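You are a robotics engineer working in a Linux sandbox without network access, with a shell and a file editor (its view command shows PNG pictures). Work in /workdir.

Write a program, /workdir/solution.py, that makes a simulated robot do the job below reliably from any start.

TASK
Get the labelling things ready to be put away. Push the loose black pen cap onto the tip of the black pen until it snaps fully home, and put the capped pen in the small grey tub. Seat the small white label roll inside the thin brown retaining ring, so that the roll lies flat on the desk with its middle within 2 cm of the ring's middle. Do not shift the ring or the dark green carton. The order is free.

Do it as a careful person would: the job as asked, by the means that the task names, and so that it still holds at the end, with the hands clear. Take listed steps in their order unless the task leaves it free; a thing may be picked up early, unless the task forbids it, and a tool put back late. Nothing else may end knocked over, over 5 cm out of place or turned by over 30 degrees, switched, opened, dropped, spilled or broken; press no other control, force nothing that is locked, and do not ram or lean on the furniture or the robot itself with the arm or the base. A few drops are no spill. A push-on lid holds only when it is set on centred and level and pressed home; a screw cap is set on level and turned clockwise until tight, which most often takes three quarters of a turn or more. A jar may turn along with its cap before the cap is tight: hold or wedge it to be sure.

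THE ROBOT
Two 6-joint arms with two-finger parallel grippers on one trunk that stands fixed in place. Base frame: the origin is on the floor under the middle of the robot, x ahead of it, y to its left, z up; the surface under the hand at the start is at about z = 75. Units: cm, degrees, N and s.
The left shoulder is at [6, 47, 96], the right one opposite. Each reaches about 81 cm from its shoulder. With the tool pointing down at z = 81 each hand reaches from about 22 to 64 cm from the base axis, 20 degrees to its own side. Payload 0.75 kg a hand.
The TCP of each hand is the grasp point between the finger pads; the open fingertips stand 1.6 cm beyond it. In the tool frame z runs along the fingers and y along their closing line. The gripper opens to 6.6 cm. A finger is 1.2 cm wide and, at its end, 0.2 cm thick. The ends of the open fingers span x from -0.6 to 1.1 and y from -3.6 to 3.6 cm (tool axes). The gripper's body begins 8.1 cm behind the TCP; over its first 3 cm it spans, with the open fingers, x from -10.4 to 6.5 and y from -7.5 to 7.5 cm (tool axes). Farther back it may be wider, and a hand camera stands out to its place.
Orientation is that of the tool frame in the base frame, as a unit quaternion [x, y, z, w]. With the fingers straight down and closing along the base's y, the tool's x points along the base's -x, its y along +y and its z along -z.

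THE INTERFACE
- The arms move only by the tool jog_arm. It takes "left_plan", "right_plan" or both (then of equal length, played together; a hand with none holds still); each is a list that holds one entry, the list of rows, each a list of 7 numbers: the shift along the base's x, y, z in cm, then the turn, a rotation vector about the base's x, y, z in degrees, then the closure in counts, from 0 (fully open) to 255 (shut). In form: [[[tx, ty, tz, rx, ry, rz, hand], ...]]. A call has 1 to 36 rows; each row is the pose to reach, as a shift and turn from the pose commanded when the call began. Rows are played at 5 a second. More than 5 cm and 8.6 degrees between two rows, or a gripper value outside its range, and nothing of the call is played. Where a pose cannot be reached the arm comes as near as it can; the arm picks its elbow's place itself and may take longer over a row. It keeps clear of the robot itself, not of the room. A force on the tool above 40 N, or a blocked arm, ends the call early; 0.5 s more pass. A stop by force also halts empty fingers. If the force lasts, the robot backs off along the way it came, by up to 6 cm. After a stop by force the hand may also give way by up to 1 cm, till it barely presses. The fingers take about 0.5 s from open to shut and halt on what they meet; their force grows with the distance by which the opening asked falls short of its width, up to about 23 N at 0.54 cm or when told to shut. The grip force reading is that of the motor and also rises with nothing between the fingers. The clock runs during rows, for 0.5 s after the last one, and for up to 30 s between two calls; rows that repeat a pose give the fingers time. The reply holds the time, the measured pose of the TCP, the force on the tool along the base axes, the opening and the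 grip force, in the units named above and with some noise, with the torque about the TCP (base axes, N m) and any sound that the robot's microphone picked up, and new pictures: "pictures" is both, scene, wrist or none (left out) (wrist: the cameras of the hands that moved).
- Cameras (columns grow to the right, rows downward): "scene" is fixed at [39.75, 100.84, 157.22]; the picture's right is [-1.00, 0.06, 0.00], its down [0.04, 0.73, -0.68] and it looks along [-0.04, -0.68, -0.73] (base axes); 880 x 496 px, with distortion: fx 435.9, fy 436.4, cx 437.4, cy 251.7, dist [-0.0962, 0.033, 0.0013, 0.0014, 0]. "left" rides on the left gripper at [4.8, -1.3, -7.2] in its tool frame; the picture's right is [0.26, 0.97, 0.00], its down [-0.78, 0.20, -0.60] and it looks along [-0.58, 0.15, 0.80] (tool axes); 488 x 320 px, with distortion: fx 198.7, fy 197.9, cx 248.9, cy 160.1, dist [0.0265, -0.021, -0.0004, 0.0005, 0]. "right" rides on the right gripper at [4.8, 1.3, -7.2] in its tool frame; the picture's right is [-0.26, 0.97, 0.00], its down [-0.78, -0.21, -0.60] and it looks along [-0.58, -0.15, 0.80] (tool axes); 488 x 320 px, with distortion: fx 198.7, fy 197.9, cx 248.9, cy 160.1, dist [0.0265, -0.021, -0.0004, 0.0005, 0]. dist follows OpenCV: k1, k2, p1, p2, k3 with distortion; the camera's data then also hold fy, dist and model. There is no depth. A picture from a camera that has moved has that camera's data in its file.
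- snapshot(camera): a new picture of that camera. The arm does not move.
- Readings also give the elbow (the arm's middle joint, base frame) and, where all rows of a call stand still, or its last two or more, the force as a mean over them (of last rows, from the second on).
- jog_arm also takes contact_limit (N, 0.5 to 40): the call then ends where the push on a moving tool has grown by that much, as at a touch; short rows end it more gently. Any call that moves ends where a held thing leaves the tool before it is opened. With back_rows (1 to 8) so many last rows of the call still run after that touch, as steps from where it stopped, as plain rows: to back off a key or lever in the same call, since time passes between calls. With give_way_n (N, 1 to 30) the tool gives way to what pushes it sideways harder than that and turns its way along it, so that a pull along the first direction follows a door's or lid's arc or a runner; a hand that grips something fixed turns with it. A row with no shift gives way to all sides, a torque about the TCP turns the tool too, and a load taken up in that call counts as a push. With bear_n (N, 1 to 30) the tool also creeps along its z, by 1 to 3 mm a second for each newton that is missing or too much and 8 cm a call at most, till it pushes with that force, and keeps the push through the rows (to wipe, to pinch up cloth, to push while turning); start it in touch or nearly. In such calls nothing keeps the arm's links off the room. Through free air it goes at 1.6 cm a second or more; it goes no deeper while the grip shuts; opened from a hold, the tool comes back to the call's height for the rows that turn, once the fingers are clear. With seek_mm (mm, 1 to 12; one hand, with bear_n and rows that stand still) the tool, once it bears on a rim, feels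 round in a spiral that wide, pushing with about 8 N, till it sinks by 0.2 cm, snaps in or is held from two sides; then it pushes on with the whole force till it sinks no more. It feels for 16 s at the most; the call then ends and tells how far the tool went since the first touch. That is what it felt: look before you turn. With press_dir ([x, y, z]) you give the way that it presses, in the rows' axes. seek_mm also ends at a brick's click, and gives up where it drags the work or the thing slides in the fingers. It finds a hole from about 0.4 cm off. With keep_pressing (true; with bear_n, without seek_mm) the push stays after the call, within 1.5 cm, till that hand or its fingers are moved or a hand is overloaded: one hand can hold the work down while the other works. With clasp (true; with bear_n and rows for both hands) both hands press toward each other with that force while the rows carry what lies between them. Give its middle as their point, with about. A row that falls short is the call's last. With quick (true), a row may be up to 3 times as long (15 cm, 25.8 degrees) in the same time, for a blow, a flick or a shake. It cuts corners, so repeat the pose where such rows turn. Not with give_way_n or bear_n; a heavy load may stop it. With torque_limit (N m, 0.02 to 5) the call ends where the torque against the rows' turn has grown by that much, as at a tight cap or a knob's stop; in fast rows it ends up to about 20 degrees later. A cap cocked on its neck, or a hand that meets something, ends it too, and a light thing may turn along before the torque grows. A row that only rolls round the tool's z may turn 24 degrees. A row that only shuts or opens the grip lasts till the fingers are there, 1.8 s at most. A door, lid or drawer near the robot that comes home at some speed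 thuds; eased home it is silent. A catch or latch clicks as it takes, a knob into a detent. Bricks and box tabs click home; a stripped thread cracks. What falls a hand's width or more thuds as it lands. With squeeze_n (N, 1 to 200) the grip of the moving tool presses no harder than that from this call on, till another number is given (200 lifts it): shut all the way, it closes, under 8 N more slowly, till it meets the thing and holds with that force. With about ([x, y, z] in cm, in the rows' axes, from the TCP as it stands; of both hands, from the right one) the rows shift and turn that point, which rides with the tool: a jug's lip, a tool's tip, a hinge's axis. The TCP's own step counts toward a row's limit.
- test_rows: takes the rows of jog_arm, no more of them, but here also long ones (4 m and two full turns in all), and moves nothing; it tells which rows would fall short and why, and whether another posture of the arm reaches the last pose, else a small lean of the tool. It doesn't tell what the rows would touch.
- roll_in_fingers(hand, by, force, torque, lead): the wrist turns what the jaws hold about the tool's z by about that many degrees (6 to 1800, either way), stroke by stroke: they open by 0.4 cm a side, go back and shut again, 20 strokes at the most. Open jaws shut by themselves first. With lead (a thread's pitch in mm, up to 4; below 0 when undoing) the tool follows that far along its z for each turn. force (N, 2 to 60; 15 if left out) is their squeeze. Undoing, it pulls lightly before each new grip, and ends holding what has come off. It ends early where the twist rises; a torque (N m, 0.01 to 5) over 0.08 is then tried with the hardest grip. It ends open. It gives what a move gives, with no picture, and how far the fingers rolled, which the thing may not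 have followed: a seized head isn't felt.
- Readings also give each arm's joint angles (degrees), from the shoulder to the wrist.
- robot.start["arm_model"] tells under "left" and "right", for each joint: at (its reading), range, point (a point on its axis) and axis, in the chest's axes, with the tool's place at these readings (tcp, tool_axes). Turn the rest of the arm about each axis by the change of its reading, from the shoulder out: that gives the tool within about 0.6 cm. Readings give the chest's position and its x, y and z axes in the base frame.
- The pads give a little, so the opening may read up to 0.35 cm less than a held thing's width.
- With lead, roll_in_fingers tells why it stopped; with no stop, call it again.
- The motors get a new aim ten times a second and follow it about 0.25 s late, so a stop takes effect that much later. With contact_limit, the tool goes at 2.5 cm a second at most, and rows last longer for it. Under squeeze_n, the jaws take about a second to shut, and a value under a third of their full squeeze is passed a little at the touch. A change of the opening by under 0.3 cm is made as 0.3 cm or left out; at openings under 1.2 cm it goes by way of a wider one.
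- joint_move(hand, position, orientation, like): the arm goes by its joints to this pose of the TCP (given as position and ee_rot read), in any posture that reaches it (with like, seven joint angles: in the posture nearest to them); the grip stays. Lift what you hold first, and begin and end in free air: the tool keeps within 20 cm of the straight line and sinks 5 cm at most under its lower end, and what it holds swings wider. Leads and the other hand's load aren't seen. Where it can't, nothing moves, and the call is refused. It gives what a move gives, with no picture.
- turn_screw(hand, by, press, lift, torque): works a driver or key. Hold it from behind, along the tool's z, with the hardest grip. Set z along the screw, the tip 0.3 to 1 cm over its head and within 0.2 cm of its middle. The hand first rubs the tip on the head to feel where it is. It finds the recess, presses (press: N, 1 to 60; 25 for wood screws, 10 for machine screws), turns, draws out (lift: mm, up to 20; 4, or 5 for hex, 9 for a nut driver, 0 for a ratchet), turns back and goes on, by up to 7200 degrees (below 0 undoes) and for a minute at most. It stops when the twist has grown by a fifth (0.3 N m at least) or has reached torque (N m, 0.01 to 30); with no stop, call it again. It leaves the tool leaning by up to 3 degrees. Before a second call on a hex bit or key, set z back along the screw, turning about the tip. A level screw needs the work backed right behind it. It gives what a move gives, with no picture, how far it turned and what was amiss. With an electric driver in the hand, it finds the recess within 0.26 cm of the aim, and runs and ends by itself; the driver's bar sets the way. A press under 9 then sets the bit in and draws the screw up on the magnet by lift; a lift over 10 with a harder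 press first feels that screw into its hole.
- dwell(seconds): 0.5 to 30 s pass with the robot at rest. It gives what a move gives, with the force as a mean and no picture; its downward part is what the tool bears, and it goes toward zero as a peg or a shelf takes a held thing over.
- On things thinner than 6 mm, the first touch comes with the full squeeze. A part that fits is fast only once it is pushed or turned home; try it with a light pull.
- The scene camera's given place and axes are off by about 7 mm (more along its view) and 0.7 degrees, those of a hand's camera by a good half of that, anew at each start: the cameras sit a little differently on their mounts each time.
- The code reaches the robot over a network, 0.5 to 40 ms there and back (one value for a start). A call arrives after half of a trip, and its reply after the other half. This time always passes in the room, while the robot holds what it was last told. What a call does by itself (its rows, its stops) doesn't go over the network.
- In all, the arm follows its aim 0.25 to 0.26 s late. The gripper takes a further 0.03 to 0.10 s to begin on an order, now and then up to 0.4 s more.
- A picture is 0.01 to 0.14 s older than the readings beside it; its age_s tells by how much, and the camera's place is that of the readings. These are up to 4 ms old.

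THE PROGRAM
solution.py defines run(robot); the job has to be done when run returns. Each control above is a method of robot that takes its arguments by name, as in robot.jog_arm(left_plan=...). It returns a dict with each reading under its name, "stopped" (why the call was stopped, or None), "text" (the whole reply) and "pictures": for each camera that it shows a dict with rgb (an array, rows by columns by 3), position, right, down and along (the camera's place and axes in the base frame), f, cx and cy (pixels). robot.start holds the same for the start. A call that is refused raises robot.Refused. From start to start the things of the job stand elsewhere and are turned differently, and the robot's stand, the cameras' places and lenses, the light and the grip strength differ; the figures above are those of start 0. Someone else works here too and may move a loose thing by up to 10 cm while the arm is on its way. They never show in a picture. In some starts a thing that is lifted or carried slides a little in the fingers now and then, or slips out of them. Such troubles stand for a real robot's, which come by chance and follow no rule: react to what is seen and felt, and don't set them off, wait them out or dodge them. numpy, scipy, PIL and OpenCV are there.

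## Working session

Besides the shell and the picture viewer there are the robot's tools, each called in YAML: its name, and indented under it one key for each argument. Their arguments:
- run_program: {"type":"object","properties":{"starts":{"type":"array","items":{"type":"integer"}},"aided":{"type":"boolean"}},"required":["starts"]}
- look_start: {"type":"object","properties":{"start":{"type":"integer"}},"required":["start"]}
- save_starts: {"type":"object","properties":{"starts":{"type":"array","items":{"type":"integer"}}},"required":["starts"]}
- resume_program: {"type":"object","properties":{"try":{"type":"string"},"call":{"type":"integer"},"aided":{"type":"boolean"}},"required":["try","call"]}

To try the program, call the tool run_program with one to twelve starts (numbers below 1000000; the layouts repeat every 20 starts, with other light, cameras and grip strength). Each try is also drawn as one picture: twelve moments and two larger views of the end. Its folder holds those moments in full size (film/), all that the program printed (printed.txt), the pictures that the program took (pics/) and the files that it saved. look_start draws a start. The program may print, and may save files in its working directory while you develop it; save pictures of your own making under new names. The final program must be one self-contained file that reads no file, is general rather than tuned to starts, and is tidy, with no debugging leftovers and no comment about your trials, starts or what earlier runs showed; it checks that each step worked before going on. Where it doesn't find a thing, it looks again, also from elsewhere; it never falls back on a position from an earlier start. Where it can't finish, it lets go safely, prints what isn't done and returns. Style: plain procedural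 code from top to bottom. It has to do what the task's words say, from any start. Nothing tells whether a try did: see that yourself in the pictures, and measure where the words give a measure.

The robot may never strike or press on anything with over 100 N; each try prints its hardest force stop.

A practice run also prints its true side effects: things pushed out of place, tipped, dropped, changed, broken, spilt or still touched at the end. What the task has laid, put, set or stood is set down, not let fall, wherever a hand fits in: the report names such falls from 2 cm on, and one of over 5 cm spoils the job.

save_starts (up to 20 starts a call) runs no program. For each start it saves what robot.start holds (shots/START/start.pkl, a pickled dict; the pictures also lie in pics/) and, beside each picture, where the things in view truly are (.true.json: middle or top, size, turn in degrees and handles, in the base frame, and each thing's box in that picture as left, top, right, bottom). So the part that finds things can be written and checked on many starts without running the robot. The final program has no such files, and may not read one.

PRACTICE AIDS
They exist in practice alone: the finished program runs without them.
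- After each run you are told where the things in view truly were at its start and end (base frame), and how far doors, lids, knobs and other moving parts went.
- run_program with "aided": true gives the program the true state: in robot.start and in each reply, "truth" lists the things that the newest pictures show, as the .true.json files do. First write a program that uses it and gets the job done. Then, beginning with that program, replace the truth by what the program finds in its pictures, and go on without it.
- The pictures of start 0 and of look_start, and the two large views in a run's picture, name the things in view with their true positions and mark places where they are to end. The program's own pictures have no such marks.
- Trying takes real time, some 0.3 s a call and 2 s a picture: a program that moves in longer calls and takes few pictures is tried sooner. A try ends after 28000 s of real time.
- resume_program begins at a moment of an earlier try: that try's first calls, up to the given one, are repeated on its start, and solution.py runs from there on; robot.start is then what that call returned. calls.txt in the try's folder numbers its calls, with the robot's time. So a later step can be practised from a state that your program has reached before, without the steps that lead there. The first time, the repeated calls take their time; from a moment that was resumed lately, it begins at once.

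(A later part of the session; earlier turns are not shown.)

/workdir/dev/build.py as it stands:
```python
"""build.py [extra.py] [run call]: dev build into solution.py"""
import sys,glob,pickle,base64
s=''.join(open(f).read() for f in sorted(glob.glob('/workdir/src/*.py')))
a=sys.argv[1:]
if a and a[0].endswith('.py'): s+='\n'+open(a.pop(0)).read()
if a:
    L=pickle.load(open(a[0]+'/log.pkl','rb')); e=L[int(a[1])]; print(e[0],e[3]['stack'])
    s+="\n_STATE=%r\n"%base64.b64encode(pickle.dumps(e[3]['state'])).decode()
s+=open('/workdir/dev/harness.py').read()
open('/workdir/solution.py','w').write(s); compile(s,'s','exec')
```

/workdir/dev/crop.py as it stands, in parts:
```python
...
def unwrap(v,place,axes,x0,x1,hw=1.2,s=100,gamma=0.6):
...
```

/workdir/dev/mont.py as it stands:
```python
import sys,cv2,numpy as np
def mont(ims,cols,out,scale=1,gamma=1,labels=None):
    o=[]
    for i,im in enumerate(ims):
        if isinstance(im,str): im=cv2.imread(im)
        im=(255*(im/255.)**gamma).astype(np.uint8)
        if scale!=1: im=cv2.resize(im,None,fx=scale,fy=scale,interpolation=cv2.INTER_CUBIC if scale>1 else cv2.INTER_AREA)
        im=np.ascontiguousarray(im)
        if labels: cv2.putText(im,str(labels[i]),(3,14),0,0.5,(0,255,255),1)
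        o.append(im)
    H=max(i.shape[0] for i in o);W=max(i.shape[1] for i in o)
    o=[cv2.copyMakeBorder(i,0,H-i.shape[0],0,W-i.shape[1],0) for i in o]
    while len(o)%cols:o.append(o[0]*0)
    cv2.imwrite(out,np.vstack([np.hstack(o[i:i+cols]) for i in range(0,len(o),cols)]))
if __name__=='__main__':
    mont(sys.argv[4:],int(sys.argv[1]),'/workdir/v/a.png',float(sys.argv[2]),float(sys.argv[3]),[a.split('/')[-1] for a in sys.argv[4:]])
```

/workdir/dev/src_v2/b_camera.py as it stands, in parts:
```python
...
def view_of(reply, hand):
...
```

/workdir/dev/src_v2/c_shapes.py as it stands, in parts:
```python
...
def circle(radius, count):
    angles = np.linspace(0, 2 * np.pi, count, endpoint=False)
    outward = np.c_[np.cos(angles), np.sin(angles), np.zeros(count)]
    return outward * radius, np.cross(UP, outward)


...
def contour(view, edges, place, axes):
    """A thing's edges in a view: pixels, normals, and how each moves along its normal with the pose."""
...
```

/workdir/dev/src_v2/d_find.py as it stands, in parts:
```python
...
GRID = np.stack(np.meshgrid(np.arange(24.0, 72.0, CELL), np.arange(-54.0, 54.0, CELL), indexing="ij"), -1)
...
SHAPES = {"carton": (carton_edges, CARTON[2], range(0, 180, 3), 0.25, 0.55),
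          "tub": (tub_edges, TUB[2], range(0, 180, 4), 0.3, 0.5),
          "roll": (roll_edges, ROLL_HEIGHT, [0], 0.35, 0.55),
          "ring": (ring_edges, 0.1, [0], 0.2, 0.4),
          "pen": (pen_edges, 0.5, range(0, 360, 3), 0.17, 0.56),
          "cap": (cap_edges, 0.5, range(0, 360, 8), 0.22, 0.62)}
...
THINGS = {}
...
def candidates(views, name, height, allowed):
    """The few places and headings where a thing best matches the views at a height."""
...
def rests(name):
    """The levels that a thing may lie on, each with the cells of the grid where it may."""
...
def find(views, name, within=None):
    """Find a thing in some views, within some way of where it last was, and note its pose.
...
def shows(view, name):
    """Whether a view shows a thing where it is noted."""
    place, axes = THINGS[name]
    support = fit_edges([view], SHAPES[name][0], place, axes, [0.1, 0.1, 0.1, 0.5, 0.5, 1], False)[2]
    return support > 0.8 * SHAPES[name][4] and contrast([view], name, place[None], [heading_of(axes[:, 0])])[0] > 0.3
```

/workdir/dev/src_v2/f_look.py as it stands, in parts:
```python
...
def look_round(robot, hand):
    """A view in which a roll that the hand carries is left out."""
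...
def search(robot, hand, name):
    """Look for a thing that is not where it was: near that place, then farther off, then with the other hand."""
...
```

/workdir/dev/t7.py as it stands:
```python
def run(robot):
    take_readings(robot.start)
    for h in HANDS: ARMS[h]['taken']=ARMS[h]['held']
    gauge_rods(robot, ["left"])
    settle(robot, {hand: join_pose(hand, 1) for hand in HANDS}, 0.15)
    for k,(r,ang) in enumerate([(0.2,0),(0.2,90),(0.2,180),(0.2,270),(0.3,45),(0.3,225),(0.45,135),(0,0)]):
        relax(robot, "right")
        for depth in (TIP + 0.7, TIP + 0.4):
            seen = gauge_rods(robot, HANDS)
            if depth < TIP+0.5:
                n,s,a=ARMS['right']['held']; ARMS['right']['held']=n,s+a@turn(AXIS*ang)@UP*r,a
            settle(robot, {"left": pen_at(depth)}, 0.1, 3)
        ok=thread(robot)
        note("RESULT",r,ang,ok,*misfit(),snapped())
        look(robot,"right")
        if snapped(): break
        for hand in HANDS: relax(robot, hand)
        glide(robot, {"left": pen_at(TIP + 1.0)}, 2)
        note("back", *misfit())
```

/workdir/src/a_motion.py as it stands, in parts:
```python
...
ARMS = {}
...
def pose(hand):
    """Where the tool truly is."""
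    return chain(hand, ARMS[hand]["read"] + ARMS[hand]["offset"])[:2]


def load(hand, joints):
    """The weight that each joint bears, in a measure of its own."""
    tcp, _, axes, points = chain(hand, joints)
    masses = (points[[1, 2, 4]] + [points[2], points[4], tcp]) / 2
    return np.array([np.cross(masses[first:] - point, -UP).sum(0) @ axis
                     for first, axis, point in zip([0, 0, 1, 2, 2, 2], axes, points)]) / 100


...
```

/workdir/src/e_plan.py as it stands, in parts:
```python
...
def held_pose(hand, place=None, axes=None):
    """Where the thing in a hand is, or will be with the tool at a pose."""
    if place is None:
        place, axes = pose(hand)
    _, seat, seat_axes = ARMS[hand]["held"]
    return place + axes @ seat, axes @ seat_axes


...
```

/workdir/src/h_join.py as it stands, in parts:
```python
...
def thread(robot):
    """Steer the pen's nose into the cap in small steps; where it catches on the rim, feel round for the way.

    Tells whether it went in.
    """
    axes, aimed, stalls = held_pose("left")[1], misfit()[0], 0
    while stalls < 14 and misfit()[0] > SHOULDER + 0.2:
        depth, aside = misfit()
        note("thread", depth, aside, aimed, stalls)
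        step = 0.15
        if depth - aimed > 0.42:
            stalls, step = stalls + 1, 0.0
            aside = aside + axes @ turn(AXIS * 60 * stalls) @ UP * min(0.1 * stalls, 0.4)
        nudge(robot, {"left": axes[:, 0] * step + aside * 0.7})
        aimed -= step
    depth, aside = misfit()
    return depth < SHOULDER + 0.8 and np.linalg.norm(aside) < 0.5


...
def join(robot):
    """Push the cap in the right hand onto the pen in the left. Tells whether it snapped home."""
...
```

View /workdir/runs/019_start10/film.png

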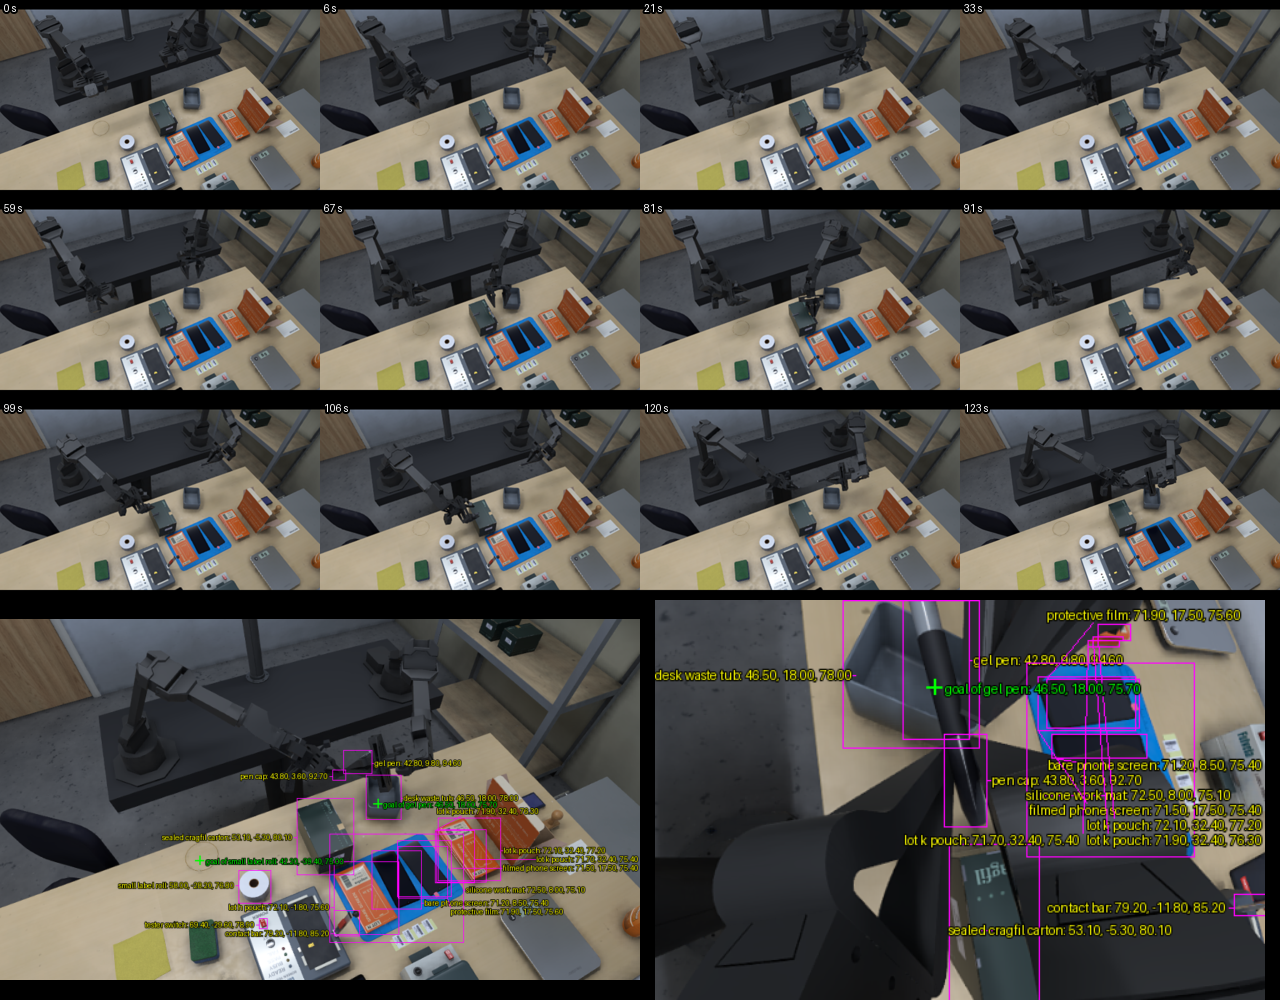

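```bash
cd /workdir && python3 dev/build.py dev/t7.py runs/018_start10 64
```

```text
snapshot ['attempt', 'cap_pen', 'join', 'gauge_rods', 'look']
```

resume_program:
  try: "018_start10"
  call: 63
  aided: true

```text
start 10: the program ran to its end; ended at 308 s after 280 calls; force stops 0; side effects: pen is still touched; pen/cap is still touched; picture: runs/020_start10/film.png
truly, at the start (base frame, cm): gel pen middle [57.0, -0.8, 85.8], turned -90.0 degrees; desk waste tub middle [46.5, 18.0, 78.0], turned -118.0 degrees; small label roll middle [58.0, -28.2, 76.8], turned 114.0 degrees; bare desk strip top [47.7, 8.0, 75.0], turned -90.0 degrees; pen cap middle [52.7, -8.5, 85.7], turned 0.0 degrees; brown rubber band middle [42.1, -39.5, 75.1], turned -89.0 degrees; sealed cragfil carton middle [53.0, -5.0, 80.1], turned -90.0 degrees; tester switch middle [69.4, -29.6, 78.9], turned to -12.0 degrees (shut -12.0, open 12.0); sponge middle [67.0, -45.0, 76.6]; test key middle [74.8, -29.6, 78.8], slid to -0.0 (shut 0.0, open 0.2); bare phone screen middle [71.2, 8.5, 75.4], turned -93.0 degrees
truly, at the end (base frame, cm): gel pen middle [44.5, 9.1, 96.2], turned -179.0 degrees; desk waste tub middle [46.5, 18.0, 78.0], turned -118.0 degrees; small label roll middle [58.0, -28.2, 76.8], turned 114.0 degrees; bare desk strip top [47.7, 8.0, 75.0], turned -90.0 degrees; pen cap middle [44.2, 0.3, 96.0], turned 0.0 degrees; sealed cragfil carton middle [53.1, -5.3, 80.1], turned -91.0 degrees; bare phone screen middle [71.2, 8.5, 75.4], turned -93.0 degrees; silicone work mat middle [72.5, 8.0, 75.1], turned -89.0 degrees; protective film middle [71.9, 17.5, 75.6], its own corners [[63.4, 20.4, 75.6], [63.9, 13.5, 75.6], [79.6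, 14.6, 75.6], [79.1, 21.5, 75.6]], 100% lying open; filmed phone screen middle [71.5, 17.5, 75.4], turned -86.0 degrees; lot h pouch middle [72.1, -1.8, 75.6]; contact bar middle [79.2, -11.8, 85.2], turned to 110.0 degrees (shut 0.0, open 110.0); lot k pouch middle [72.1, 32.4, 77.2]; lot k pouch middle [71.9, 32.4, 76.3]; lot k pouch middle [71.7, 32.4, 75.4]; y-series carton tuck flap middle [72.8, 41.1, 95.7], turned to 18.0 degrees (shut 4.0, open 90.0)
truly, parts that move: tester switch turns from -12 (shut) to 12 (open) degrees: -12 at the start, -12 to -12 on the way, -12 at the end; test key slides from 0 (shut) to 2 (open) mm: -0 at the start, -0 to -0 on the way, -0 at the end; contact bar turns from 0 (shut) to 110 (open) degrees: 110 at the start, 110 to 110 on the way, 110 at the end; near dust flap of the y-series carton turns from 0 (shut) to 150 (open) degrees: 142 at the start, 142 to 142 on the way, 142 at the end; y-series carton tuck flap turns from 4 (shut) to 90 (open) degrees: 18 at the start, 18 to 18 on the way, 18 at the end
```

```bash
cd /workdir && grep -v gauge runs/020_start10/notes.txt | awk '/thread/{ if ($NF>0) print; next} {print}' | cut -c1-100
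```

```text
27 thread 5.5 [0.02, -0.0, 0.02] 4.94 1
28 thread 5.53 [0.09, -0.0, 0.02] 4.94 2
29 thread 5.51 [0.11, -0.0, 0.02] 4.94 3
30 thread 5.48 [0.03, 0.0, 0.09] 4.94 4
31 RESULT 0.2 0 True 5.19 [-0.15, 0.01, 0.2] False
35 back 7.3 [0.09, -0.0, 0.21]
56 thread 5.56 [0.01, -0.0, -0.02] 5.07 1
57 thread 5.57 [0.03, -0.0, 0.0] 5.07 2
58 RESULT 0.2 90 True 5.21 [0.2, -0.01, 0.03] False
62 back 7.14 [-0.01, -0.0, 0.14]
84 thread 5.58 [0.05, -0.0, 0.14] 5.15 1
85 thread 5.57 [0.07, -0.0, 0.13] 5.15 2
86 thread 5.56 [0.1, -0.0, 0.13] 5.15 3
87 thread 5.57 [0.08, -0.0, 0.05] 5.0 3
88 thread 5.55 [0.09, -0.0, 0.08] 5.0 4
89 thread 5.56 [0.03, -0.0, 0.08] 5.0 5
90 thread 5.53 [0.01, -0.0, 0.04] 5.0 6
91 thread 5.58 [0.02, -0.0, 0.05] 5.0 7
92 thread 5.53 [0.04, -0.0, -0.11] 5.0 8
93 thread 5.54 [0.11, -0.01, -0.11] 5.0 9
94 RESULT 0.2 180 True 5.2 [0.18, -0.01, -0.01] False
98 back 7.23 [0.02, -0.0, -0.0]
122 thread 5.68 [-0.02, 0.0, -0.02] 5.12 1
123 thread 5.67 [0.02, -0.0, 0.01] 5.12 2
124 thread 5.67 [0.18, -0.01, -0.02] 5.12 3
125 thread 5.66 [0.14, -0.01, 0.06] 5.12 4
126 thread 5.66 [0.03, -0.0, 0.06] 5.12 5
127 thread 5.68 [0.0, -0.0, 0.08] 5.12 6
128 thread 5.68 [-0.01, 0.0, -0.04] 5.12 7
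129 RESULT 0.2 270 True 5.29 [-0.05, 0.0, -0.12] False
133 back 7.21 [-0.04, -0.0, 0.25]
154 thread 5.6 [0.0, -0.0, 0.06] 5.1 1
155 thread 5.61 [0.05, -0.0, 0.06] 5.1 2
156 thread 5.61 [0.09, -0.0, 0.04] 5.1 3
157 thread 5.59 [0.07, -0.0, 0.01] 5.1 4
158 thread 5.6 [0.01, -0.0, 0.06] 5.1 5
159 thread 5.61 [-0.08, 0.0, 0.01] 5.1 6
160 thread 5.63 [-0.04, 0.0, -0.0] 5.1 7
161 thread 5.63 [-0.02, 0.0, -0.04] 5.1 8
162 thread 5.64 [0.04, -0.0, -0.04] 5.1 9
163 thread 5.63 [0.0, 0.0, -0.06] 5.1 10
164 thread 5.58 [-0.03, 0.0, -0.04] 5.1 11
165 thread 5.6 [-0.04, 0.0, -0.01] 5.1 12
166 thread 5.61 [-0.03, 0.0, -0.03] 5.1 13
167 RESULT 0.3 45 True 5.63 [0.04, -0.0, -0.06] False
171 back 7.3 [0.03, -0.01, 0.22]
193 thread 5.71 [-0.03, 0.0, -0.09] 5.26 1
194 thread 5.73 [0.03, -0.0, -0.04] 5.26 2
195 thread 5.76 [0.19, -0.01, 0.08] 5.26 3
196 thread 5.73 [0.18, -0.01, 0.28] 5.26 4
197 thread 5.74 [0.07, -0.01, 0.29] 5.26 5
198 thread 5.63 [-0.25, 0.01, -0.22] 5.26 6
199 thread 5.68 [-0.12, 0.0, 0.12] 5.11 6
200 thread 5.65 [-0.08, 0.0, 0.11] 5.11 7
201 RESULT 0.3 225 True 5.29 [0.11, -0.0, -0.06] False
205 back 7.27 [0.03, -0.0, 0.13]
220 thread 6.31 [0.02, -0.0, -0.01] 5.84 1
221 thread 5.93 [0.33, -0.01, -0.17] 5.84 2
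222 thread 5.72 [0.14, -0.0, -0.14] 5.69 2
223 thread 5.67 [0.16, -0.01, -0.09] 5.54 2
224 thread 5.57 [0.21, -0.01, -0.06] 5.39 2
225 thread 5.55 [0.15, -0.01, -0.04] 5.24 2
226 thread 5.59 [0.17, -0.01, -0.05] 5.09 2
227 thread 5.56 [0.19, -0.01, 0.07] 5.09 3
228 thread 5.56 [0.14, -0.01, 0.08] 5.09 4
229 thread 5.56 [0.07, -0.0, 0.13] 5.09 5
230 thread 5.56 [-0.01, 0.0, 0.07] 5.09 6
231 thread 5.58 [-0.02, 0.0, 0.01] 5.09 7
232 thread 5.57 [-0.05, 0.0, -0.05] 5.09 8
233 thread 5.54 [0.01, -0.0, -0.09] 5.09 9
234 thread 5.51 [-0.0, 0.0, -0.07] 5.09 10
235 thread 5.53 [-0.08, 0.0, 0.01] 5.09 11
236 thread 5.53 [-0.1, 0.0, -0.02] 5.09 12
237 thread 5.59 [-0.07, 0.0, -0.01] 5.09 13
238 RESULT 0.45 135 True 5.55 [-0.02, 0.0, -0.02] False
242 back 7.34 [0.05, -0.0, 0.05]
262 thread 5.37 [0.02, -0.0, 0.06] 4.94 1
263 thread 5.37 [0.04, -0.0, 0.04] 4.94 2
264 thread 5.38 [0.14, -0.01, 0.12] 4.94 3
265 thread 5.35 [0.09, -0.01, 0.08] 4.94 4
266 thread 5.37 [0.1, -0.01, 0.06] 4.79 4
267 thread 5.38 [0.09, -0.01, 0.13] 4.79 5
268 thread 5.38 [0.01, -0.0, 0.07] 4.79 6
269 thread 5.39 [0.04, -0.0, 0.08] 4.79 7
270 thread 5.39 [0.06, -0.0, 0.08] 4.79 8
271 thread 5.36 [0.12, -0.01, 0.09] 4.79 9
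272 thread 5.36 [0.02, -0.0, -0.1] 4.79 10
273 thread 5.34 [-0.06, 0.0, -0.06] 4.79 11
274 thread 5.35 [-0.06, 0.0, -0.06] 4.79 12
275 thread 5.35 [0.02, -0.0, -0.1] 4.79 13
276 RESULT 0 0 True 5.36 [0.03, -0.0, -0.08] False
280 back 7.31 [-0.02, -0.0, 0.09]
280 cpu 3.76
```

```bash
cd /workdir/dev && cat > an31.py <<'EOF'
from crop import *
run=sys.argv[1]; ims=[]
L=pickle.load(open(run+'/log.pkl','rb'))
for i in map(int,sys.argv[2:]):
    ARMS.update(L[i][3]['state'][0]); v=view_of(L[i][2],L[i][1]['camera']); p,a=held_pose('right')
    ims.append(unwrap(v,p,a,0,4.5,1.0,100,0.5))
mont(ims,3,'/workdir/v/a.png',1,1,sys.argv[2:])
EOF
python3 an31.py ../runs/020_start10 32 59 130 168 239 277; grep gauge ../runs/020_start10/notes.txt | tail -8
```

```text
208 gauge pen 0.6 51 0.77 86 moved [0.02, -0.0, -0.06] [-0.52, 4.08]
208 gauge cap 0.74 32 0.92 24 moved [0.04, -0.22, 0.2] [-0.04, 0.01]
211 gauge pen 0.56 51 0.74 79 moved [0.0, -0.0, -0.02] [-0.07, 0.11]
211 gauge cap 0.75 32 0.88 24 moved [-0.02, -0.01, 0.02] [-0.04, 0.01]
245 gauge pen 0.57 51 0.73 74 moved [-0.04, 0.0, 0.04] [-0.73, -0.63]
245 gauge cap 0.78 32 0.87 24 moved [-0.0, 0.3, 0.3] [0.12, -0.03]
248 gauge pen 0.44 51 0.74 87 moved [-0.04, 0.01, 0.09] [0.46, -0.98]
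248 gauge cap 0.78 32 0.94 24 moved [-0.05, -0.01, 0.08] [0.0, 0.0]
```

View /workdir/v/a.png

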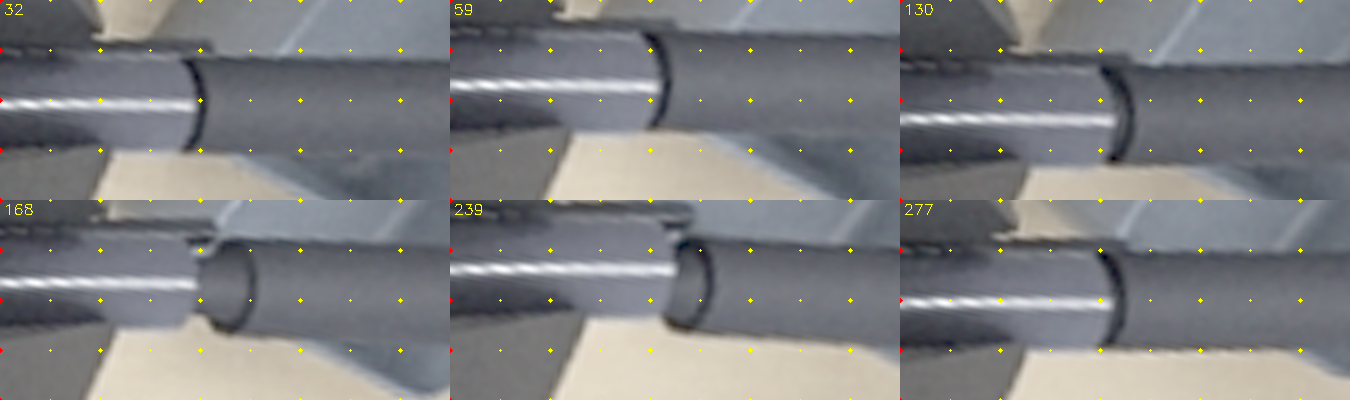

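```bash
cd /workdir && sed -i 's/misfit()\[0\] > SHOULDER + 0.2:/misfit()[0] > SHOULDER + 0.32:/' src/h_join.py && python3 dev/build.py && cat > dev/res.py <<'EOF'
"""res.py NNN: end state and events of each try"""
from ld import *
import os,re
for d in sorted(glob.glob('/workdir/runs/%s_*'%sys.argv[1]),key=lambda s:int(s.split('start')[1])):
    N=open(d+'/notes.txt').read().split('\n')
    st=[l for l in N if ' thread ' in l]; pr=[l for l in N if ' press ' in l and 'REPLY' not in l]
    print('==',os.path.basename(d),'threads',len(st),'stalls',max([int(l.split()[-1]) for l in st] or [0]),'press',' '.join(pr[-1].split()[2:4]) if pr else '-', 'grasps',[' '.join(l.split()[3:]) for l in N if ' grasp ' in l][1::2],open(d+'/printed.txt').read().count('done: '),'done')
    last=None;n=0
    for l in N:
        if re.search('TROUBLE|REPLY|search|back|Traceback|Error',l) and not l.endswith("['heard: snap']"):
            k=l.split(' ',1)[1]
            if k!=last and n<int(sys.argv[2] if len(sys.argv)>2 else 10): print('  ',l.replace('jog_arm attempt/','')[:200]); n+=1
            last=k
EOF
```

```text
(no output)
```

run_program:
  starts: [10,11,1,2,3,4]
  aided: true

```text
start 10: the program ran to its end; ended at 1564 s after 487 calls; force stops 0; side effects: none; picture: runs/021_start10/film.png
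truly, at the start (base frame, cm): gel pen middle [57.0, -0.8, 85.8], turned -90.0 degrees; desk waste tub middle [46.5, 18.0, 78.0], turned -118.0 degrees; small label roll middle [58.0, -28.2, 76.8], turned 114.0 degrees; bare desk strip top [47.7, 8.0, 75.0], turned -90.0 degrees; pen cap middle [52.7, -8.5, 85.7], turned 0.0 degrees; brown rubber band middle [42.1, -39.5, 75.1], turned -89.0 degrees; sealed cragfil carton middle [53.0, -5.0, 80.1], turned -90.0 degrees; tester switch middle [69.4, -29.6, 78.9], turned to -12.0 degrees (shut -12.0, open 12.0); sponge middle [67.0, -45.0, 76.6]; test key middle [74.8, -29.6, 78.8], slid to -0.0 (shut 0.0, open 0.2); bare phone screen middle [71.2, 8.5, 75.4], turned -93.0 degrees
truly, at the end (base frame, cm): gel pen middle [57.0, -0.8, 85.8], turned -90.0 degrees; desk waste tub middle [46.5, 18.0, 78.0], turned -118.0 degrees; small label roll middle [42.8, -20.4, 76.8], turned 119.0 degrees; bare desk strip top [47.7, 8.0, 75.0], turned -90.0 degrees; brown rubber band middle [42.1, -39.5, 75.1], turned -89.0 degrees; pen cap middle [52.7, -8.5, 85.7], turned 0.0 degrees; near dust flap of the y-series carton middle [61.7, 47.5, 86.7], turned to 142.0 degrees (shut 0.0, open 150.0); y-series carton tuck flap middle [72.8, 41.1, 95.7], turned to 18.0 degrees (shut 4.0, open 90.0); sealed cragfil carton middle [53.0, -5.0, 80.1], turned -90.0 degrees; y-series carton lid middle [72.8, 41.0, 90.4], turned to 100.0 degrees (shut 0.0, open 175.0); tester switch middle [69.4, -29.6, 78.9], turned to -12.0 degrees (shut -12.0, open 12.0); sponge middle [67.0, -45.0, 76.6]; lot k pouch middle [72.1, 32.4, 77.2]; lot k pouch middle [71.9, 32.4, 76.3]; test key middle [74.8, -29.6, 78.8], slid to -0.0 (shut 0.0, open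 0.2); lot k pouch middle [71.7, 32.4, 75.4]
truly, parts that move: tester switch turns from -12 (shut) to 12 (open) degrees: -12 at the start, -12 to -12 on the way, -12 at the end; test key slides from 0 (shut) to 2 (open) mm: -0 at the start, -0 to -0 on the way, -0 at the end; near dust flap of the y-series carton turns from 0 (shut) to 150 (open) degrees: 142 at the start, 142 to 142 on the way, 142 at the end; y-series carton tuck flap turns from 4 (shut) to 90 (open) degrees: 18 at the start, 18 to 18 on the way, 18 at the end; y-series carton lid turns from 0 (shut) to 175 (open) degrees: 100 at the start, 100 to 100 on the way, 100 at the end; contact bar turns from 0 (shut) to 110 (open) degrees: 110 at the start, 110 to 110 on the way, 110 at the end
cap_pen: the pen lies where it cannot be gripped
cap_pen: the pen lies where it cannot be gripped
cap_pen: the pen lies where it cannot be gripped
cap_pen: the pen lies where it cannot be gripped
cap_pen: the pen lies where it cannot be gripped
seat_roll: the ring is not where it seemed to be
seat_roll: the ring is not where it seemed to be
seat_roll: the ring is not where it seemed to be
seat_roll: the ring is not where it seemed to be
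seat_roll: the ring is not where it seemed to be
NOT DONE: cap the pen
NOT DONE: put the pen in the tub
NOT DONE: seat the roll in the ring

start 11: the program ran to its end; ended at 1690 s after 576 calls; force stops 0; side effects: none; picture: runs/021_start11/film.png
truly, at the start (base frame, cm): gel pen middle [57.0, 4.2, 85.8], turned -90.0 degrees; desk waste tub middle [46.2, 17.3, 78.0], turned -40.0 degrees; small label roll middle [56.0, -11.4, 76.8], turned -13.0 degrees; bare desk strip top [47.7, 13.0, 75.0], turned -90.0 degrees; pen cap middle [52.7, -3.5, 85.7], turned 0.0 degrees; sealed cragfil carton middle [53.0, 0.0, 80.1], turned -90.0 degrees; brown rubber band middle [50.5, -31.9, 75.1], turned -89.0 degrees
truly, at the end (base frame, cm): gel pen middle [45.1, 17.2, 78.2], turned -72.0 degrees; desk waste tub middle [46.1, 17.5, 78.0], turned -41.0 degrees; small label roll middle [44.1, -20.0, 76.8], turned -8.0 degrees; bare desk strip top [47.7, 13.0, 75.0], turned -90.0 degrees; brown rubber band middle [50.5, -31.9, 75.1], turned -89.0 degrees; pen cap middle [51.3, 18.7, 76.4], turned 97.0 degrees; near dust flap of the y-series carton middle [61.7, 52.5, 86.7], turned to 142.0 degrees (shut 0.0, open 150.0); tester switch middle [69.4, -24.6, 78.9], turned to -12.0 degrees (shut -12.0, open 12.0); y-series carton tuck flap middle [72.8, 46.1, 95.7], turned to 18.0 degrees (shut 4.0, open 90.0); sponge middle [67.0, -40.0, 76.6]; y-series carton lid middle [72.8, 46.0, 90.4], turned to 100.0 degrees (shut 0.0, open 175.0); sealed cragfil carton middle [53.0, 0.1, 80.1], turned -90.0 degrees; test key middle [74.8, -24.6, 78.8], slid to -0.0 (shut 0.0, open 0.2); lot k pouch middle [72.1, 37.4, 77.2]; lot k pouch middle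 [71.9, 37.4, 76.3]; protective film middle [71.9, 22.5, 75.6], its own corners [[63.4, 25.4, 75.6], [63.9, 18.5, 75.6], [79.6, 19.6, 75.6], [79.1, 26.5, 75.6]], 100% lying open
truly, parts that move: near dust flap of the y-series carton turns from 0 (shut) to 150 (open) degrees: 142 at the start, 142 to 142 on the way, 142 at the end; y-series carton tuck flap turns from 4 (shut) to 90 (open) degrees: 18 at the start, 18 to 18 on the way, 18 at the end; tester switch turns from -12 (shut) to 12 (open) degrees: -12 at the start, -12 to -12 on the way, -12 at the end; y-series carton lid turns from 0 (shut) to 175 (open) degrees: 100 at the start, 100 to 100 on the way, 100 at the end; test key slides from 0 (shut) to 2 (open) mm: -0 at the start, -0 to -0 on the way, -0 at the end; contact bar turns from 0 (shut) to 110 (open) degrees: 110 at the start, 110 to 110 on the way, 110 at the end
seat_roll: the ring is not where it seemed to be
seat_roll: the ring is not where it seemed to be
seat_roll: the ring is not where it seemed to be
seat_roll: the ring is not where it seemed to be
seat_roll: the ring is not where it seemed to be
done: cap the pen
done: put the pen in the tub
NOT DONE: seat the roll in the ring

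start 1: the program ran to its end; ended at 228 s after 157 calls; force stops 0; side effects: none; picture: runs/021_start1/film.png
truly, at the start (base frame, cm): gel pen middle [52.0, 4.2, 85.8], turned -90.0 degrees; desk waste tub middle [43.7, 25.6, 78.0], turned -168.0 degrees; small label roll middle [52.3, -22.0, 76.8], turned 81.0 degrees; bare desk strip top [42.7, 13.0, 75.0], turned -90.0 degrees; pen cap middle [47.7, -3.5, 85.7], turned 0.0 degrees; sealed cragfil carton middle [48.0, 0.0, 80.1], turned -90.0 degrees; brown rubber band middle [36.2, -26.2, 75.1], turned -89.0 degrees; tester switch middle [64.4, -24.6, 78.9], turned to -12.0 degrees (shut -12.0, open 12.0); bare phone screen middle [66.2, 13.5, 75.4], turned -93.0 degrees
truly, at the end (base frame, cm): gel pen middle [44.5, 24.9, 78.0], turned 44.0 degrees; desk waste tub middle [43.7, 25.6, 78.0], turned -168.0 degrees; small label roll middle [36.3, -26.4, 76.8], turned 81.0 degrees; pen cap middle [39.6, 29.1, 76.2], turned -152.0 degrees; brown rubber band middle [36.2, -26.2, 75.1], turned -89.0 degrees; near dust flap of the y-series carton middle [56.7, 52.5, 86.7], turned to 142.0 degrees (shut 0.0, open 150.0); y-series carton tuck flap middle [67.8, 46.1, 95.7], turned to 18.0 degrees (shut 4.0, open 90.0); tester switch middle [64.4, -24.6, 78.9], turned to -12.0 degrees (shut -12.0, open 12.0); y-series carton lid middle [67.8, 46.0, 90.4], turned to 100.0 degrees (shut 0.0, open 175.0); sponge middle [62.0, -40.0, 76.6]; lot k pouch middle [67.1, 37.4, 77.2]; test key middle [69.8, -24.6, 78.8], slid to -0.0 (shut 0.0, open 0.2); lot k pouch middle [66.9, 37.4, 76.3]; protective film middle [66.9, 22.5, 75.6], its own corners [[58.4, 25.4, 75.6], [58.9, 18.5, 75.6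], [74.6, 19.6, 75.6], [74.1, 26.5, 75.6]], 100% lying open; filmed phone screen middle [66.5, 22.5, 75.4], turned -86.0 degrees; lot k pouch middle [66.7, 37.4, 75.4]
truly, parts that move: tester switch turns from -12 (shut) to 12 (open) degrees: -12 at the start, -12 to -12 on the way, -12 at the end; near dust flap of the y-series carton turns from 0 (shut) to 150 (open) degrees: 142 at the start, 142 to 142 on the way, 142 at the end; y-series carton tuck flap turns from 4 (shut) to 90 (open) degrees: 18 at the start, 18 to 18 on the way, 18 at the end; y-series carton lid turns from 0 (shut) to 175 (open) degrees: 100 at the start, 100 to 100 on the way, 100 at the end; test key slides from 0 (shut) to 2 (open) mm: -0 at the start, -0 to -0 on the way, -0 at the end; contact bar turns from 0 (shut) to 110 (open) degrees: 110 at the start, 110 to 110 on the way, 110 at the end
done: cap the pen
done: put the pen in the tub
done: seat the roll in the ring

start 2: the program ran to its end; ended at 224 s after 150 calls; force stops 0; side effects: none; picture: runs/021_start2/film.png
truly, at the start (base frame, cm): gel pen middle [52.0, 4.2, 85.8], turned -90.0 degrees; desk waste tub middle [45.6, 15.8, 78.0], turned 42.0 degrees; small label roll middle [52.2, -23.3, 76.8], turned -53.0 degrees; bare desk strip top [42.7, 13.0, 75.0], turned -90.0 degrees; near dust flap of the y-series carton middle [56.7, 52.5, 86.7], turned to 142.0 degrees (shut 0.0, open 150.0); pen cap middle [47.7, -3.5, 85.7], turned 0.0 degrees; ink pad middle [62.0, 67.0, 75.6], turned -90.0 degrees; y-series carton tuck flap middle [67.8, 46.1, 95.7], turned to 18.0 degrees (shut 4.0, open 90.0); brown rubber band middle [39.5, -30.1, 75.1], turned -89.0 degrees; y-series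 carton lid middle [67.8, 46.0, 90.4], turned to 100.0 degrees (shut 0.0, open 175.0); sealed cragfil carton middle [48.0, 0.0, 80.1], turned -90.0 degrees; rubber stamp middle [71.0, 67.0, 78.9], turned -90.0 degrees; tuck-top y-series carton middle [68.0, 52.0, 80.1], turned -92.0 degrees
truly, at the end (base frame, cm): gel pen middle [45.4, 16.9, 78.1], turned -173.0 degrees; desk waste tub middle [45.5, 15.8, 78.0], turned 42.0 degrees; small label roll middle [39.5, -30.0, 76.8], turned -52.0 degrees; bare desk strip top [42.7, 13.0, 75.0], turned -90.0 degrees; brown rubber band middle [39.5, -30.1, 75.1], turned -89.0 degrees; near dust flap of the y-series carton middle [56.7, 52.5, 86.7], turned to 142.0 degrees (shut 0.0, open 150.0); y-series carton tuck flap middle [67.8, 46.1, 95.7], turned to 18.0 degrees (shut 4.0, open 90.0); tester switch middle [64.4, -24.6, 78.9], turned to -12.0 degrees (shut -12.0, open 12.0); y-series carton lid middle [67.8, 46.0, 90.4], turned to 100.0 degrees (shut 0.0, open 175.0); pen cap middle [46.1, 10.5, 76.3], turned -4.0 degrees; sponge middle [62.0, -40.0, 76.6]; lot k pouch middle [67.1, 37.4, 77.2]; test key middle [69.8, -24.6, 78.8], slid to -0.0 (shut 0.0, open 0.2); lot k pouch middle [66.9, 37.4, 76.3]; lot k pouch middle [66.7, 37.4, 75.4]; protective film middle [66.9, 22.5, 75.6], its own corners [[58.4, 25.4, 75.6], [58.9, 18.5, 75.6], [74.6, 19.6, 75.6], [74.1, 26.5, 75.6]], 100% lying open
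truly, parts that move: near dust flap of the y-series carton turns from 0 (shut) to 150 (open) degrees: 142 at the start, 142 to 142 on the way, 142 at the end; y-series carton tuck flap turns from 4 (shut) to 90 (open) degrees: 18 at the start, 18 to 18 on the way, 18 at the end; y-series carton lid turns from 0 (shut) to 175 (open) degrees: 100 at the start, 100 to 100 on the way, 100 at the end; tester switch turns from -12 (shut) to 12 (open) degrees: -12 at the start, -12 to -12 on the way, -12 at the end; test key slides from 0 (shut) to 2 (open) mm: -0 at the start, -0 to -0 on the way, -0 at the end; contact bar turns from 0 (shut) to 110 (open) degrees: 110 at the start, 110 to 110 on the way, 110 at the end
done: cap the pen
done: put the pen in the tub
done: seat the roll in the ring

start 3: the program ran to its end; ended at 227 s after 152 calls; force stops 0; side effects: none; picture: runs/021_start3/film.png
truly, at the start (base frame, cm): gel pen middle [52.0, 4.2, 85.8], turned -90.0 degrees; desk waste tub middle [35.9, 25.4, 78.0], turned 37.0 degrees; small label roll middle [52.7, -17.0, 76.8], turned -95.0 degrees; bare desk strip top [42.7, 13.0, 75.0], turned -90.0 degrees; pen cap middle [47.7, -3.5, 85.7], turned 0.0 degrees; near dust flap of the y-series carton middle [56.7, 52.5, 86.7], turned to 142.0 degrees (shut 0.0, open 150.0); brown rubber band middle [35.5, -36.4, 75.1], turned -89.0 degrees; sealed cragfil carton middle [48.0, 0.0, 80.1], turned -90.0 degrees; ink pad middle [62.0, 67.0, 75.6], turned -90.0 degrees; tester switch middle [64.4, -24.6, 78.9], turned to -12.0 degrees (shut -12.0, open 12.0); y-series carton tuck flap middle [67.8, 46.1, 95.7], turned to 18.0 degrees (shut 4.0, open 90.0); sponge middle [62.0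, -40.0, 76.6]; y-series carton lid middle [67.8, 46.0, 90.4], turned to 100.0 degrees (shut 0.0, open 175.0); rubber stamp middle [71.0, 67.0, 78.9], turned -90.0 degrees; test key middle [69.8, -24.6, 78.8], slid to -0.0 (shut 0.0, open 0.2); tuck-top y-series carton middle [68.0, 52.0, 80.1], turned -92.0 degrees
truly, at the end (base frame, cm): gel pen middle [36.9, 25.1, 77.9], turned 71.0 degrees; desk waste tub middle [35.8, 25.4, 78.0], turned 37.0 degrees; small label roll middle [35.5, -36.2, 76.8], turned -102.0 degrees; bare desk strip top [42.7, 13.0, 75.0], turned -90.0 degrees; brown rubber band middle [35.5, -36.4, 75.1], turned -89.0 degrees; pen cap middle [30.7, 26.9, 76.2], turned -127.0 degrees; near dust flap of the y-series carton middle [56.7, 52.5, 86.7], turned to 142.0 degrees (shut 0.0, open 150.0); y-series carton tuck flap middle [67.8, 46.1, 95.7], turned to 18.0 degrees (shut 4.0, open 90.0); tester switch middle [64.4, -24.6, 78.9], turned to -12.0 degrees (shut -12.0, open 12.0); y-series carton lid middle [67.8, 46.0, 90.4], turned to 100.0 degrees (shut 0.0, open 175.0); sponge middle [62.0, -40.0, 76.6]; lot k pouch middle [67.1, 37.3, 77.2]; lot k pouch middle [67.0, 37.4, 76.3]; protective film middle [66.9, 22.4, 75.6], its own corners [[58.4, 25.4, 75.6], [58.9, 18.5, 75.6], [74.6, 19.6, 75.6], [74.1, 26.5, 75.6]], 100% lying open; filmed phone screen middle [66.5, 22.5, 75.4], turned -86.0 degrees; lot k pouch middle [66.7, 37.3, 75.4]
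truly, parts that move: near dust flap of the y-series carton turns from 0 (shut) to 150 (open) degrees: 142 at the start, 142 to 142 on the way, 142 at the end; tester switch turns from -12 (shut) to 12 (open) degrees: -12 at the start, -12 to -12 on the way, -12 at the end; y-series carton tuck flap turns from 4 (shut) to 90 (open) degrees: 18 at the start, 18 to 18 on the way, 18 at the end; y-series carton lid turns from 0 (shut) to 175 (open) degrees: 100 at the start, 100 to 100 on the way, 100 at the end; test key slides from 0 (shut) to 2 (open) mm: -0 at the start, -0 to -0 on the way, -0 at the end; contact bar turns from 0 (shut) to 110 (open) degrees: 110 at the start, 110 to 110 on the way, 110 at the end
done: cap the pen
done: put the pen in the tub
done: seat the roll in the ring

start 4: the program ran to its end; ended at 301 s after 182 calls; force stops 0; side effects: none; picture: runs/021_start4/film.png
truly, at the start (base frame, cm): gel pen middle [52.0, 4.2, 85.8], turned -90.0 degrees; desk waste tub middle [34.9, 22.5, 78.0], turned 5.0 degrees; small label roll middle [50.4, -14.9, 76.8], turned -16.0 degrees; bare desk strip top [42.7, 13.0, 75.0], turned -90.0 degrees; pen cap middle [47.7, -3.5, 85.7], turned 0.0 degrees; near dust flap of the y-series carton middle [56.7, 52.5, 86.7], turned to 142.0 degrees (shut 0.0, open 150.0); sealed cragfil carton middle [48.0, 0.0, 80.1], turned -90.0 degrees; brown rubber band middle [44.4, -30.4, 75.1], turned -89.0 degrees; ink pad middle [62.0, 67.0, 75.6], turned -90.0 degrees; y-series carton tuck flap middle [67.8, 46.1, 95.7], turned to 18.0 degrees (shut 4.0, open 90.0); y-series carton lid middle [67.8, 46.0, 90.4], turned to 100.0 degrees (shut 0.0, open 175.0)
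truly, at the end (base frame, cm): gel pen middle [34.4, 21.6, 77.9], turned -27.0 degrees; desk waste tub middle [34.9, 22.5, 78.0], turned 5.0 degrees; small label roll middle [44.5, -30.5, 76.8], turned -16.0 degrees; bare desk strip top [42.7, 13.0, 75.0], turned -90.0 degrees; pen cap middle [37.7, 27.1, 76.2], turned 127.0 degrees; brown rubber band middle [44.4, -30.4, 75.1], turned -89.0 degrees; near dust flap of the y-series carton middle [56.7, 52.5, 86.7], turned to 142.0 degrees (shut 0.0, open 150.0); y-series carton tuck flap middle [67.8, 46.1, 95.7], turned to 18.0 degrees (shut 4.0, open 90.0); tester switch middle [64.4, -24.6, 78.9], turned to -12.0 degrees (shut -12.0, open 12.0); y-series carton lid middle [67.8, 46.0, 90.4], turned to 100.0 degrees (shut 0.0, open 175.0); sponge middle [62.0, -40.0, 76.6]; lot k pouch middle [67.1, 37.3, 77.2]; lot k pouch middle [67.0, 37.4, 76.3]; protective film middle [66.9, 22.4, 75.6], its own corners [[58.4, 25.4, 75.6], [58.9, 18.5, 75.6], [74.6, 19.6, 75.6], [74.1, 26.5, 75.6]], 100% lying open; test key middle [69.8, -24.6, 78.8], slid to -0.0 (shut 0.0, open 0.2); filmed phone screen middle [66.5, 22.5, 75.4], turned -86.0 degrees
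truly, parts that move: near dust flap of the y-series carton turns from 0 (shut) to 150 (open) degrees: 142 at the start, 142 to 142 on the way, 142 at the end; y-series carton tuck flap turns from 4 (shut) to 90 (open) degrees: 18 at the start, 18 to 18 on the way, 18 at the end; y-series carton lid turns from 0 (shut) to 175 (open) degrees: 100 at the start, 100 to 100 on the way, 100 at the end; tester switch turns from -12 (shut) to 12 (open) degrees: -12 at the start, -12 to -12 on the way, -12 at the end; test key slides from 0 (shut) to 2 (open) mm: -0 at the start, -0 to -0 on the way, -0 at the end; contact bar turns from 0 (shut) to 110 (open) degrees: 110 at the start, 110 to 110 on the way, 110 at the end
cap_pen: the fingers missed the pen
done: cap the pen
done: put the pen in the tub
done: seat the roll in the ring
```

```bash
cd /workdir/dev && python3 res.py 021
```

```text
== 021_start1 threads 17 stalls 4 press 9.0 5.12 grasps ['45 0 True 0.4', '45 0 True 0.4'] 3 done
== 021_start2 threads 10 stalls 0 press 7.5 5.06 grasps ['45 0 True 0.4', '45 0 True 0.4'] 3 done
== 021_start3 threads 12 stalls 0 press 6.0 5.22 grasps ['45 0 True 0.4', '45 0 True 0.4'] 3 done
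== 021_start4 threads 10 stalls 0 press 7.5 5.14 grasps ['45 0 True 0.4', '45 0 True 0.32', '45 0 True 0.4'] 3 done
   43 TROUBLE cap_pen the fingers missed the pen
   56 search pen [48.57, 1.32, 85.23] 0.97
== 021_start10 threads 0 stalls 0 press - grasps [] 0 done
   34 TROUBLE cap_pen the pen lies where it cannot be gripped
   55 search roll [58.84, -19.66, 78.43] 0.0
   92 search ring [43.19, -39.18, 74.91] -0.0
   114 search ring [43.14, -39.19, 74.92] -0.0
   136 search ring [43.15, -39.17, 74.84] -0.0
   142 TROUBLE seat_roll the ring is not where it seemed to be
   158 search ring [43.17, -39.15, 74.87] -0.0
   180 search ring [43.2, -39.18, 74.96] -0.0
   202 search ring [43.16, -39.16, 74.86] -0.0
   224 search ring [43.14, -39.15, 74.88] -0.0
== 021_start11 threads 19 stalls 7 press 6.0 5.18 grasps ['45 0 True 0.4', '45 0 True 0.4'] 2 done
   166 search ring [50.14, -32.11, 74.82] -0.0
   188 search ring [50.14, -32.1, 74.8] -0.0
   210 search ring [50.16, -32.06, 74.8] -0.0
   216 TROUBLE seat_roll the ring is not where it seemed to be
   232 search ring [50.14, -32.09, 74.79] -0.0
   254 search ring [50.13, -32.08, 74.81] -0.0
   276 search ring [50.13, -32.12, 74.8] -0.0
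   298 search ring [50.15, -32.06, 74.81] -0.0
   304 TROUBLE seat_roll the ring is not where it seemed to be
   320 search ring [50.12, -32.06, 74.8] -0.0
```

```bash
cd /workdir/dev && cat > an32.py <<'EOF'
from crop import *
import ld
# approach views: run name call...
run,name=sys.argv[1:3]; ims=[]; names=[]
L=pickle.load(open(run+'/log.pkl','rb'))
idx=[i for i,l in enumerate(L) if l[0]=='snapshot' and l[3]['stack'][-3:-2]==['approach'] and int(sys.argv[3])<=i<=int(sys.argv[4])]
views=[]
for i in idx:
    a,t=L[i][3]['state']; ARMS.update(a); THINGS.clear(); THINGS.update(t); h=L[i][1]['camera']
    class Rb:
        def snapshot(s,camera): return L[i][2]
    v=look_round(Rb(),h); views.append(v)
    im=np.ascontiguousarray(v['rgb'][...,::-1]).copy()
    cs,_=cv2.findContours(1-v['free'],cv2.RETR_LIST,cv2.CHAIN_APPROX_NONE); cv2.drawContours(im,cs,-1,(255,0,255),1)
    px=contour(v,SHAPES[name][0],*THINGS[name])[0]
    for q in px[::2]: cv2.circle(im,tuple(np.round(q*16).astype(int)),12,(0,0,255),-1,16,4)
    ims.append(im); names.append(str(i)); print(i,pose(h)[0],pose(h)[1][:,2],len(px))
    if len(views)==3:
        near=np.linalg.norm(GRID - THINGS[name][0][:2], axis=2) < 2
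        for level,allowed in rests(name): print([(p,h,round(s,2)) for p,h,s in candidates(views,name,level+SHAPES[name][1],allowed&near)])
        print(find(views,name,2),shows(views[-1],name)); views=[]
mont(ims,3,'/workdir/v/a.png',1,1,names)
EOF
python3 an32.py ../runs/021_start11 ring 150 175; python3 an32.py ../runs/021_start10 ring 70 85
```

```text
roll in hand [0.01, -0.04, -0.0] [-0.03, -0.01, -0.0] 0.62
150 [ 52.23 -32.98  82.27] [ 0.18  0.37 -0.91] 8
roll in hand [-0.04, -0.05, -0.05] [0.31, 0.43, 0.01] 0.65
168 [ 53.37 -27.63  87.47] [-0.27  0.18 -0.95] 0
roll in hand [0.03, 0.0, 0.0] [0.17, 0.2, 0.0] 0.64
170 [ 50.4  -32.8   87.17] [-0.28  0.18 -0.94] 14
[(array([ 50.4 , -32.2 ,  75.28]), np.int64(0), np.float64(0.14)), (array([ 51.8 , -32.8 ,  75.28]), np.int64(0), np.float64(0.09))]
False True
roll in hand [0.01, 0.03, -0.01] [-0.08, -0.1, -0.0] 0.59
172 [ 51.37 -29.95  82.32] [-0.28  0.17 -0.94] 8
roll in hand [0.04, -0.17, 0.12] [0.14, -0.59, -0.0] 0.75
73 [ 43.97 -44.7   86.65] [ 0.21  0.04 -0.98] 2
roll in hand [-0.0, -0.03, 0.02] [0.09, 0.01, 0.0] 0.74
75 [ 42.91 -38.78  86.78] [ 0.22  0.04 -0.98] 18
roll in hand [0.0, 0.02, -0.04] [0.04, -0.03, 0.0] 0.71
77 [ 43.67 -41.63  81.99] [ 0.21  0.04 -0.98] 10
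[(array([ 43.2 , -39.2 ,  74.98]), np.int64(0), np.float64(0.12))]
False False
```

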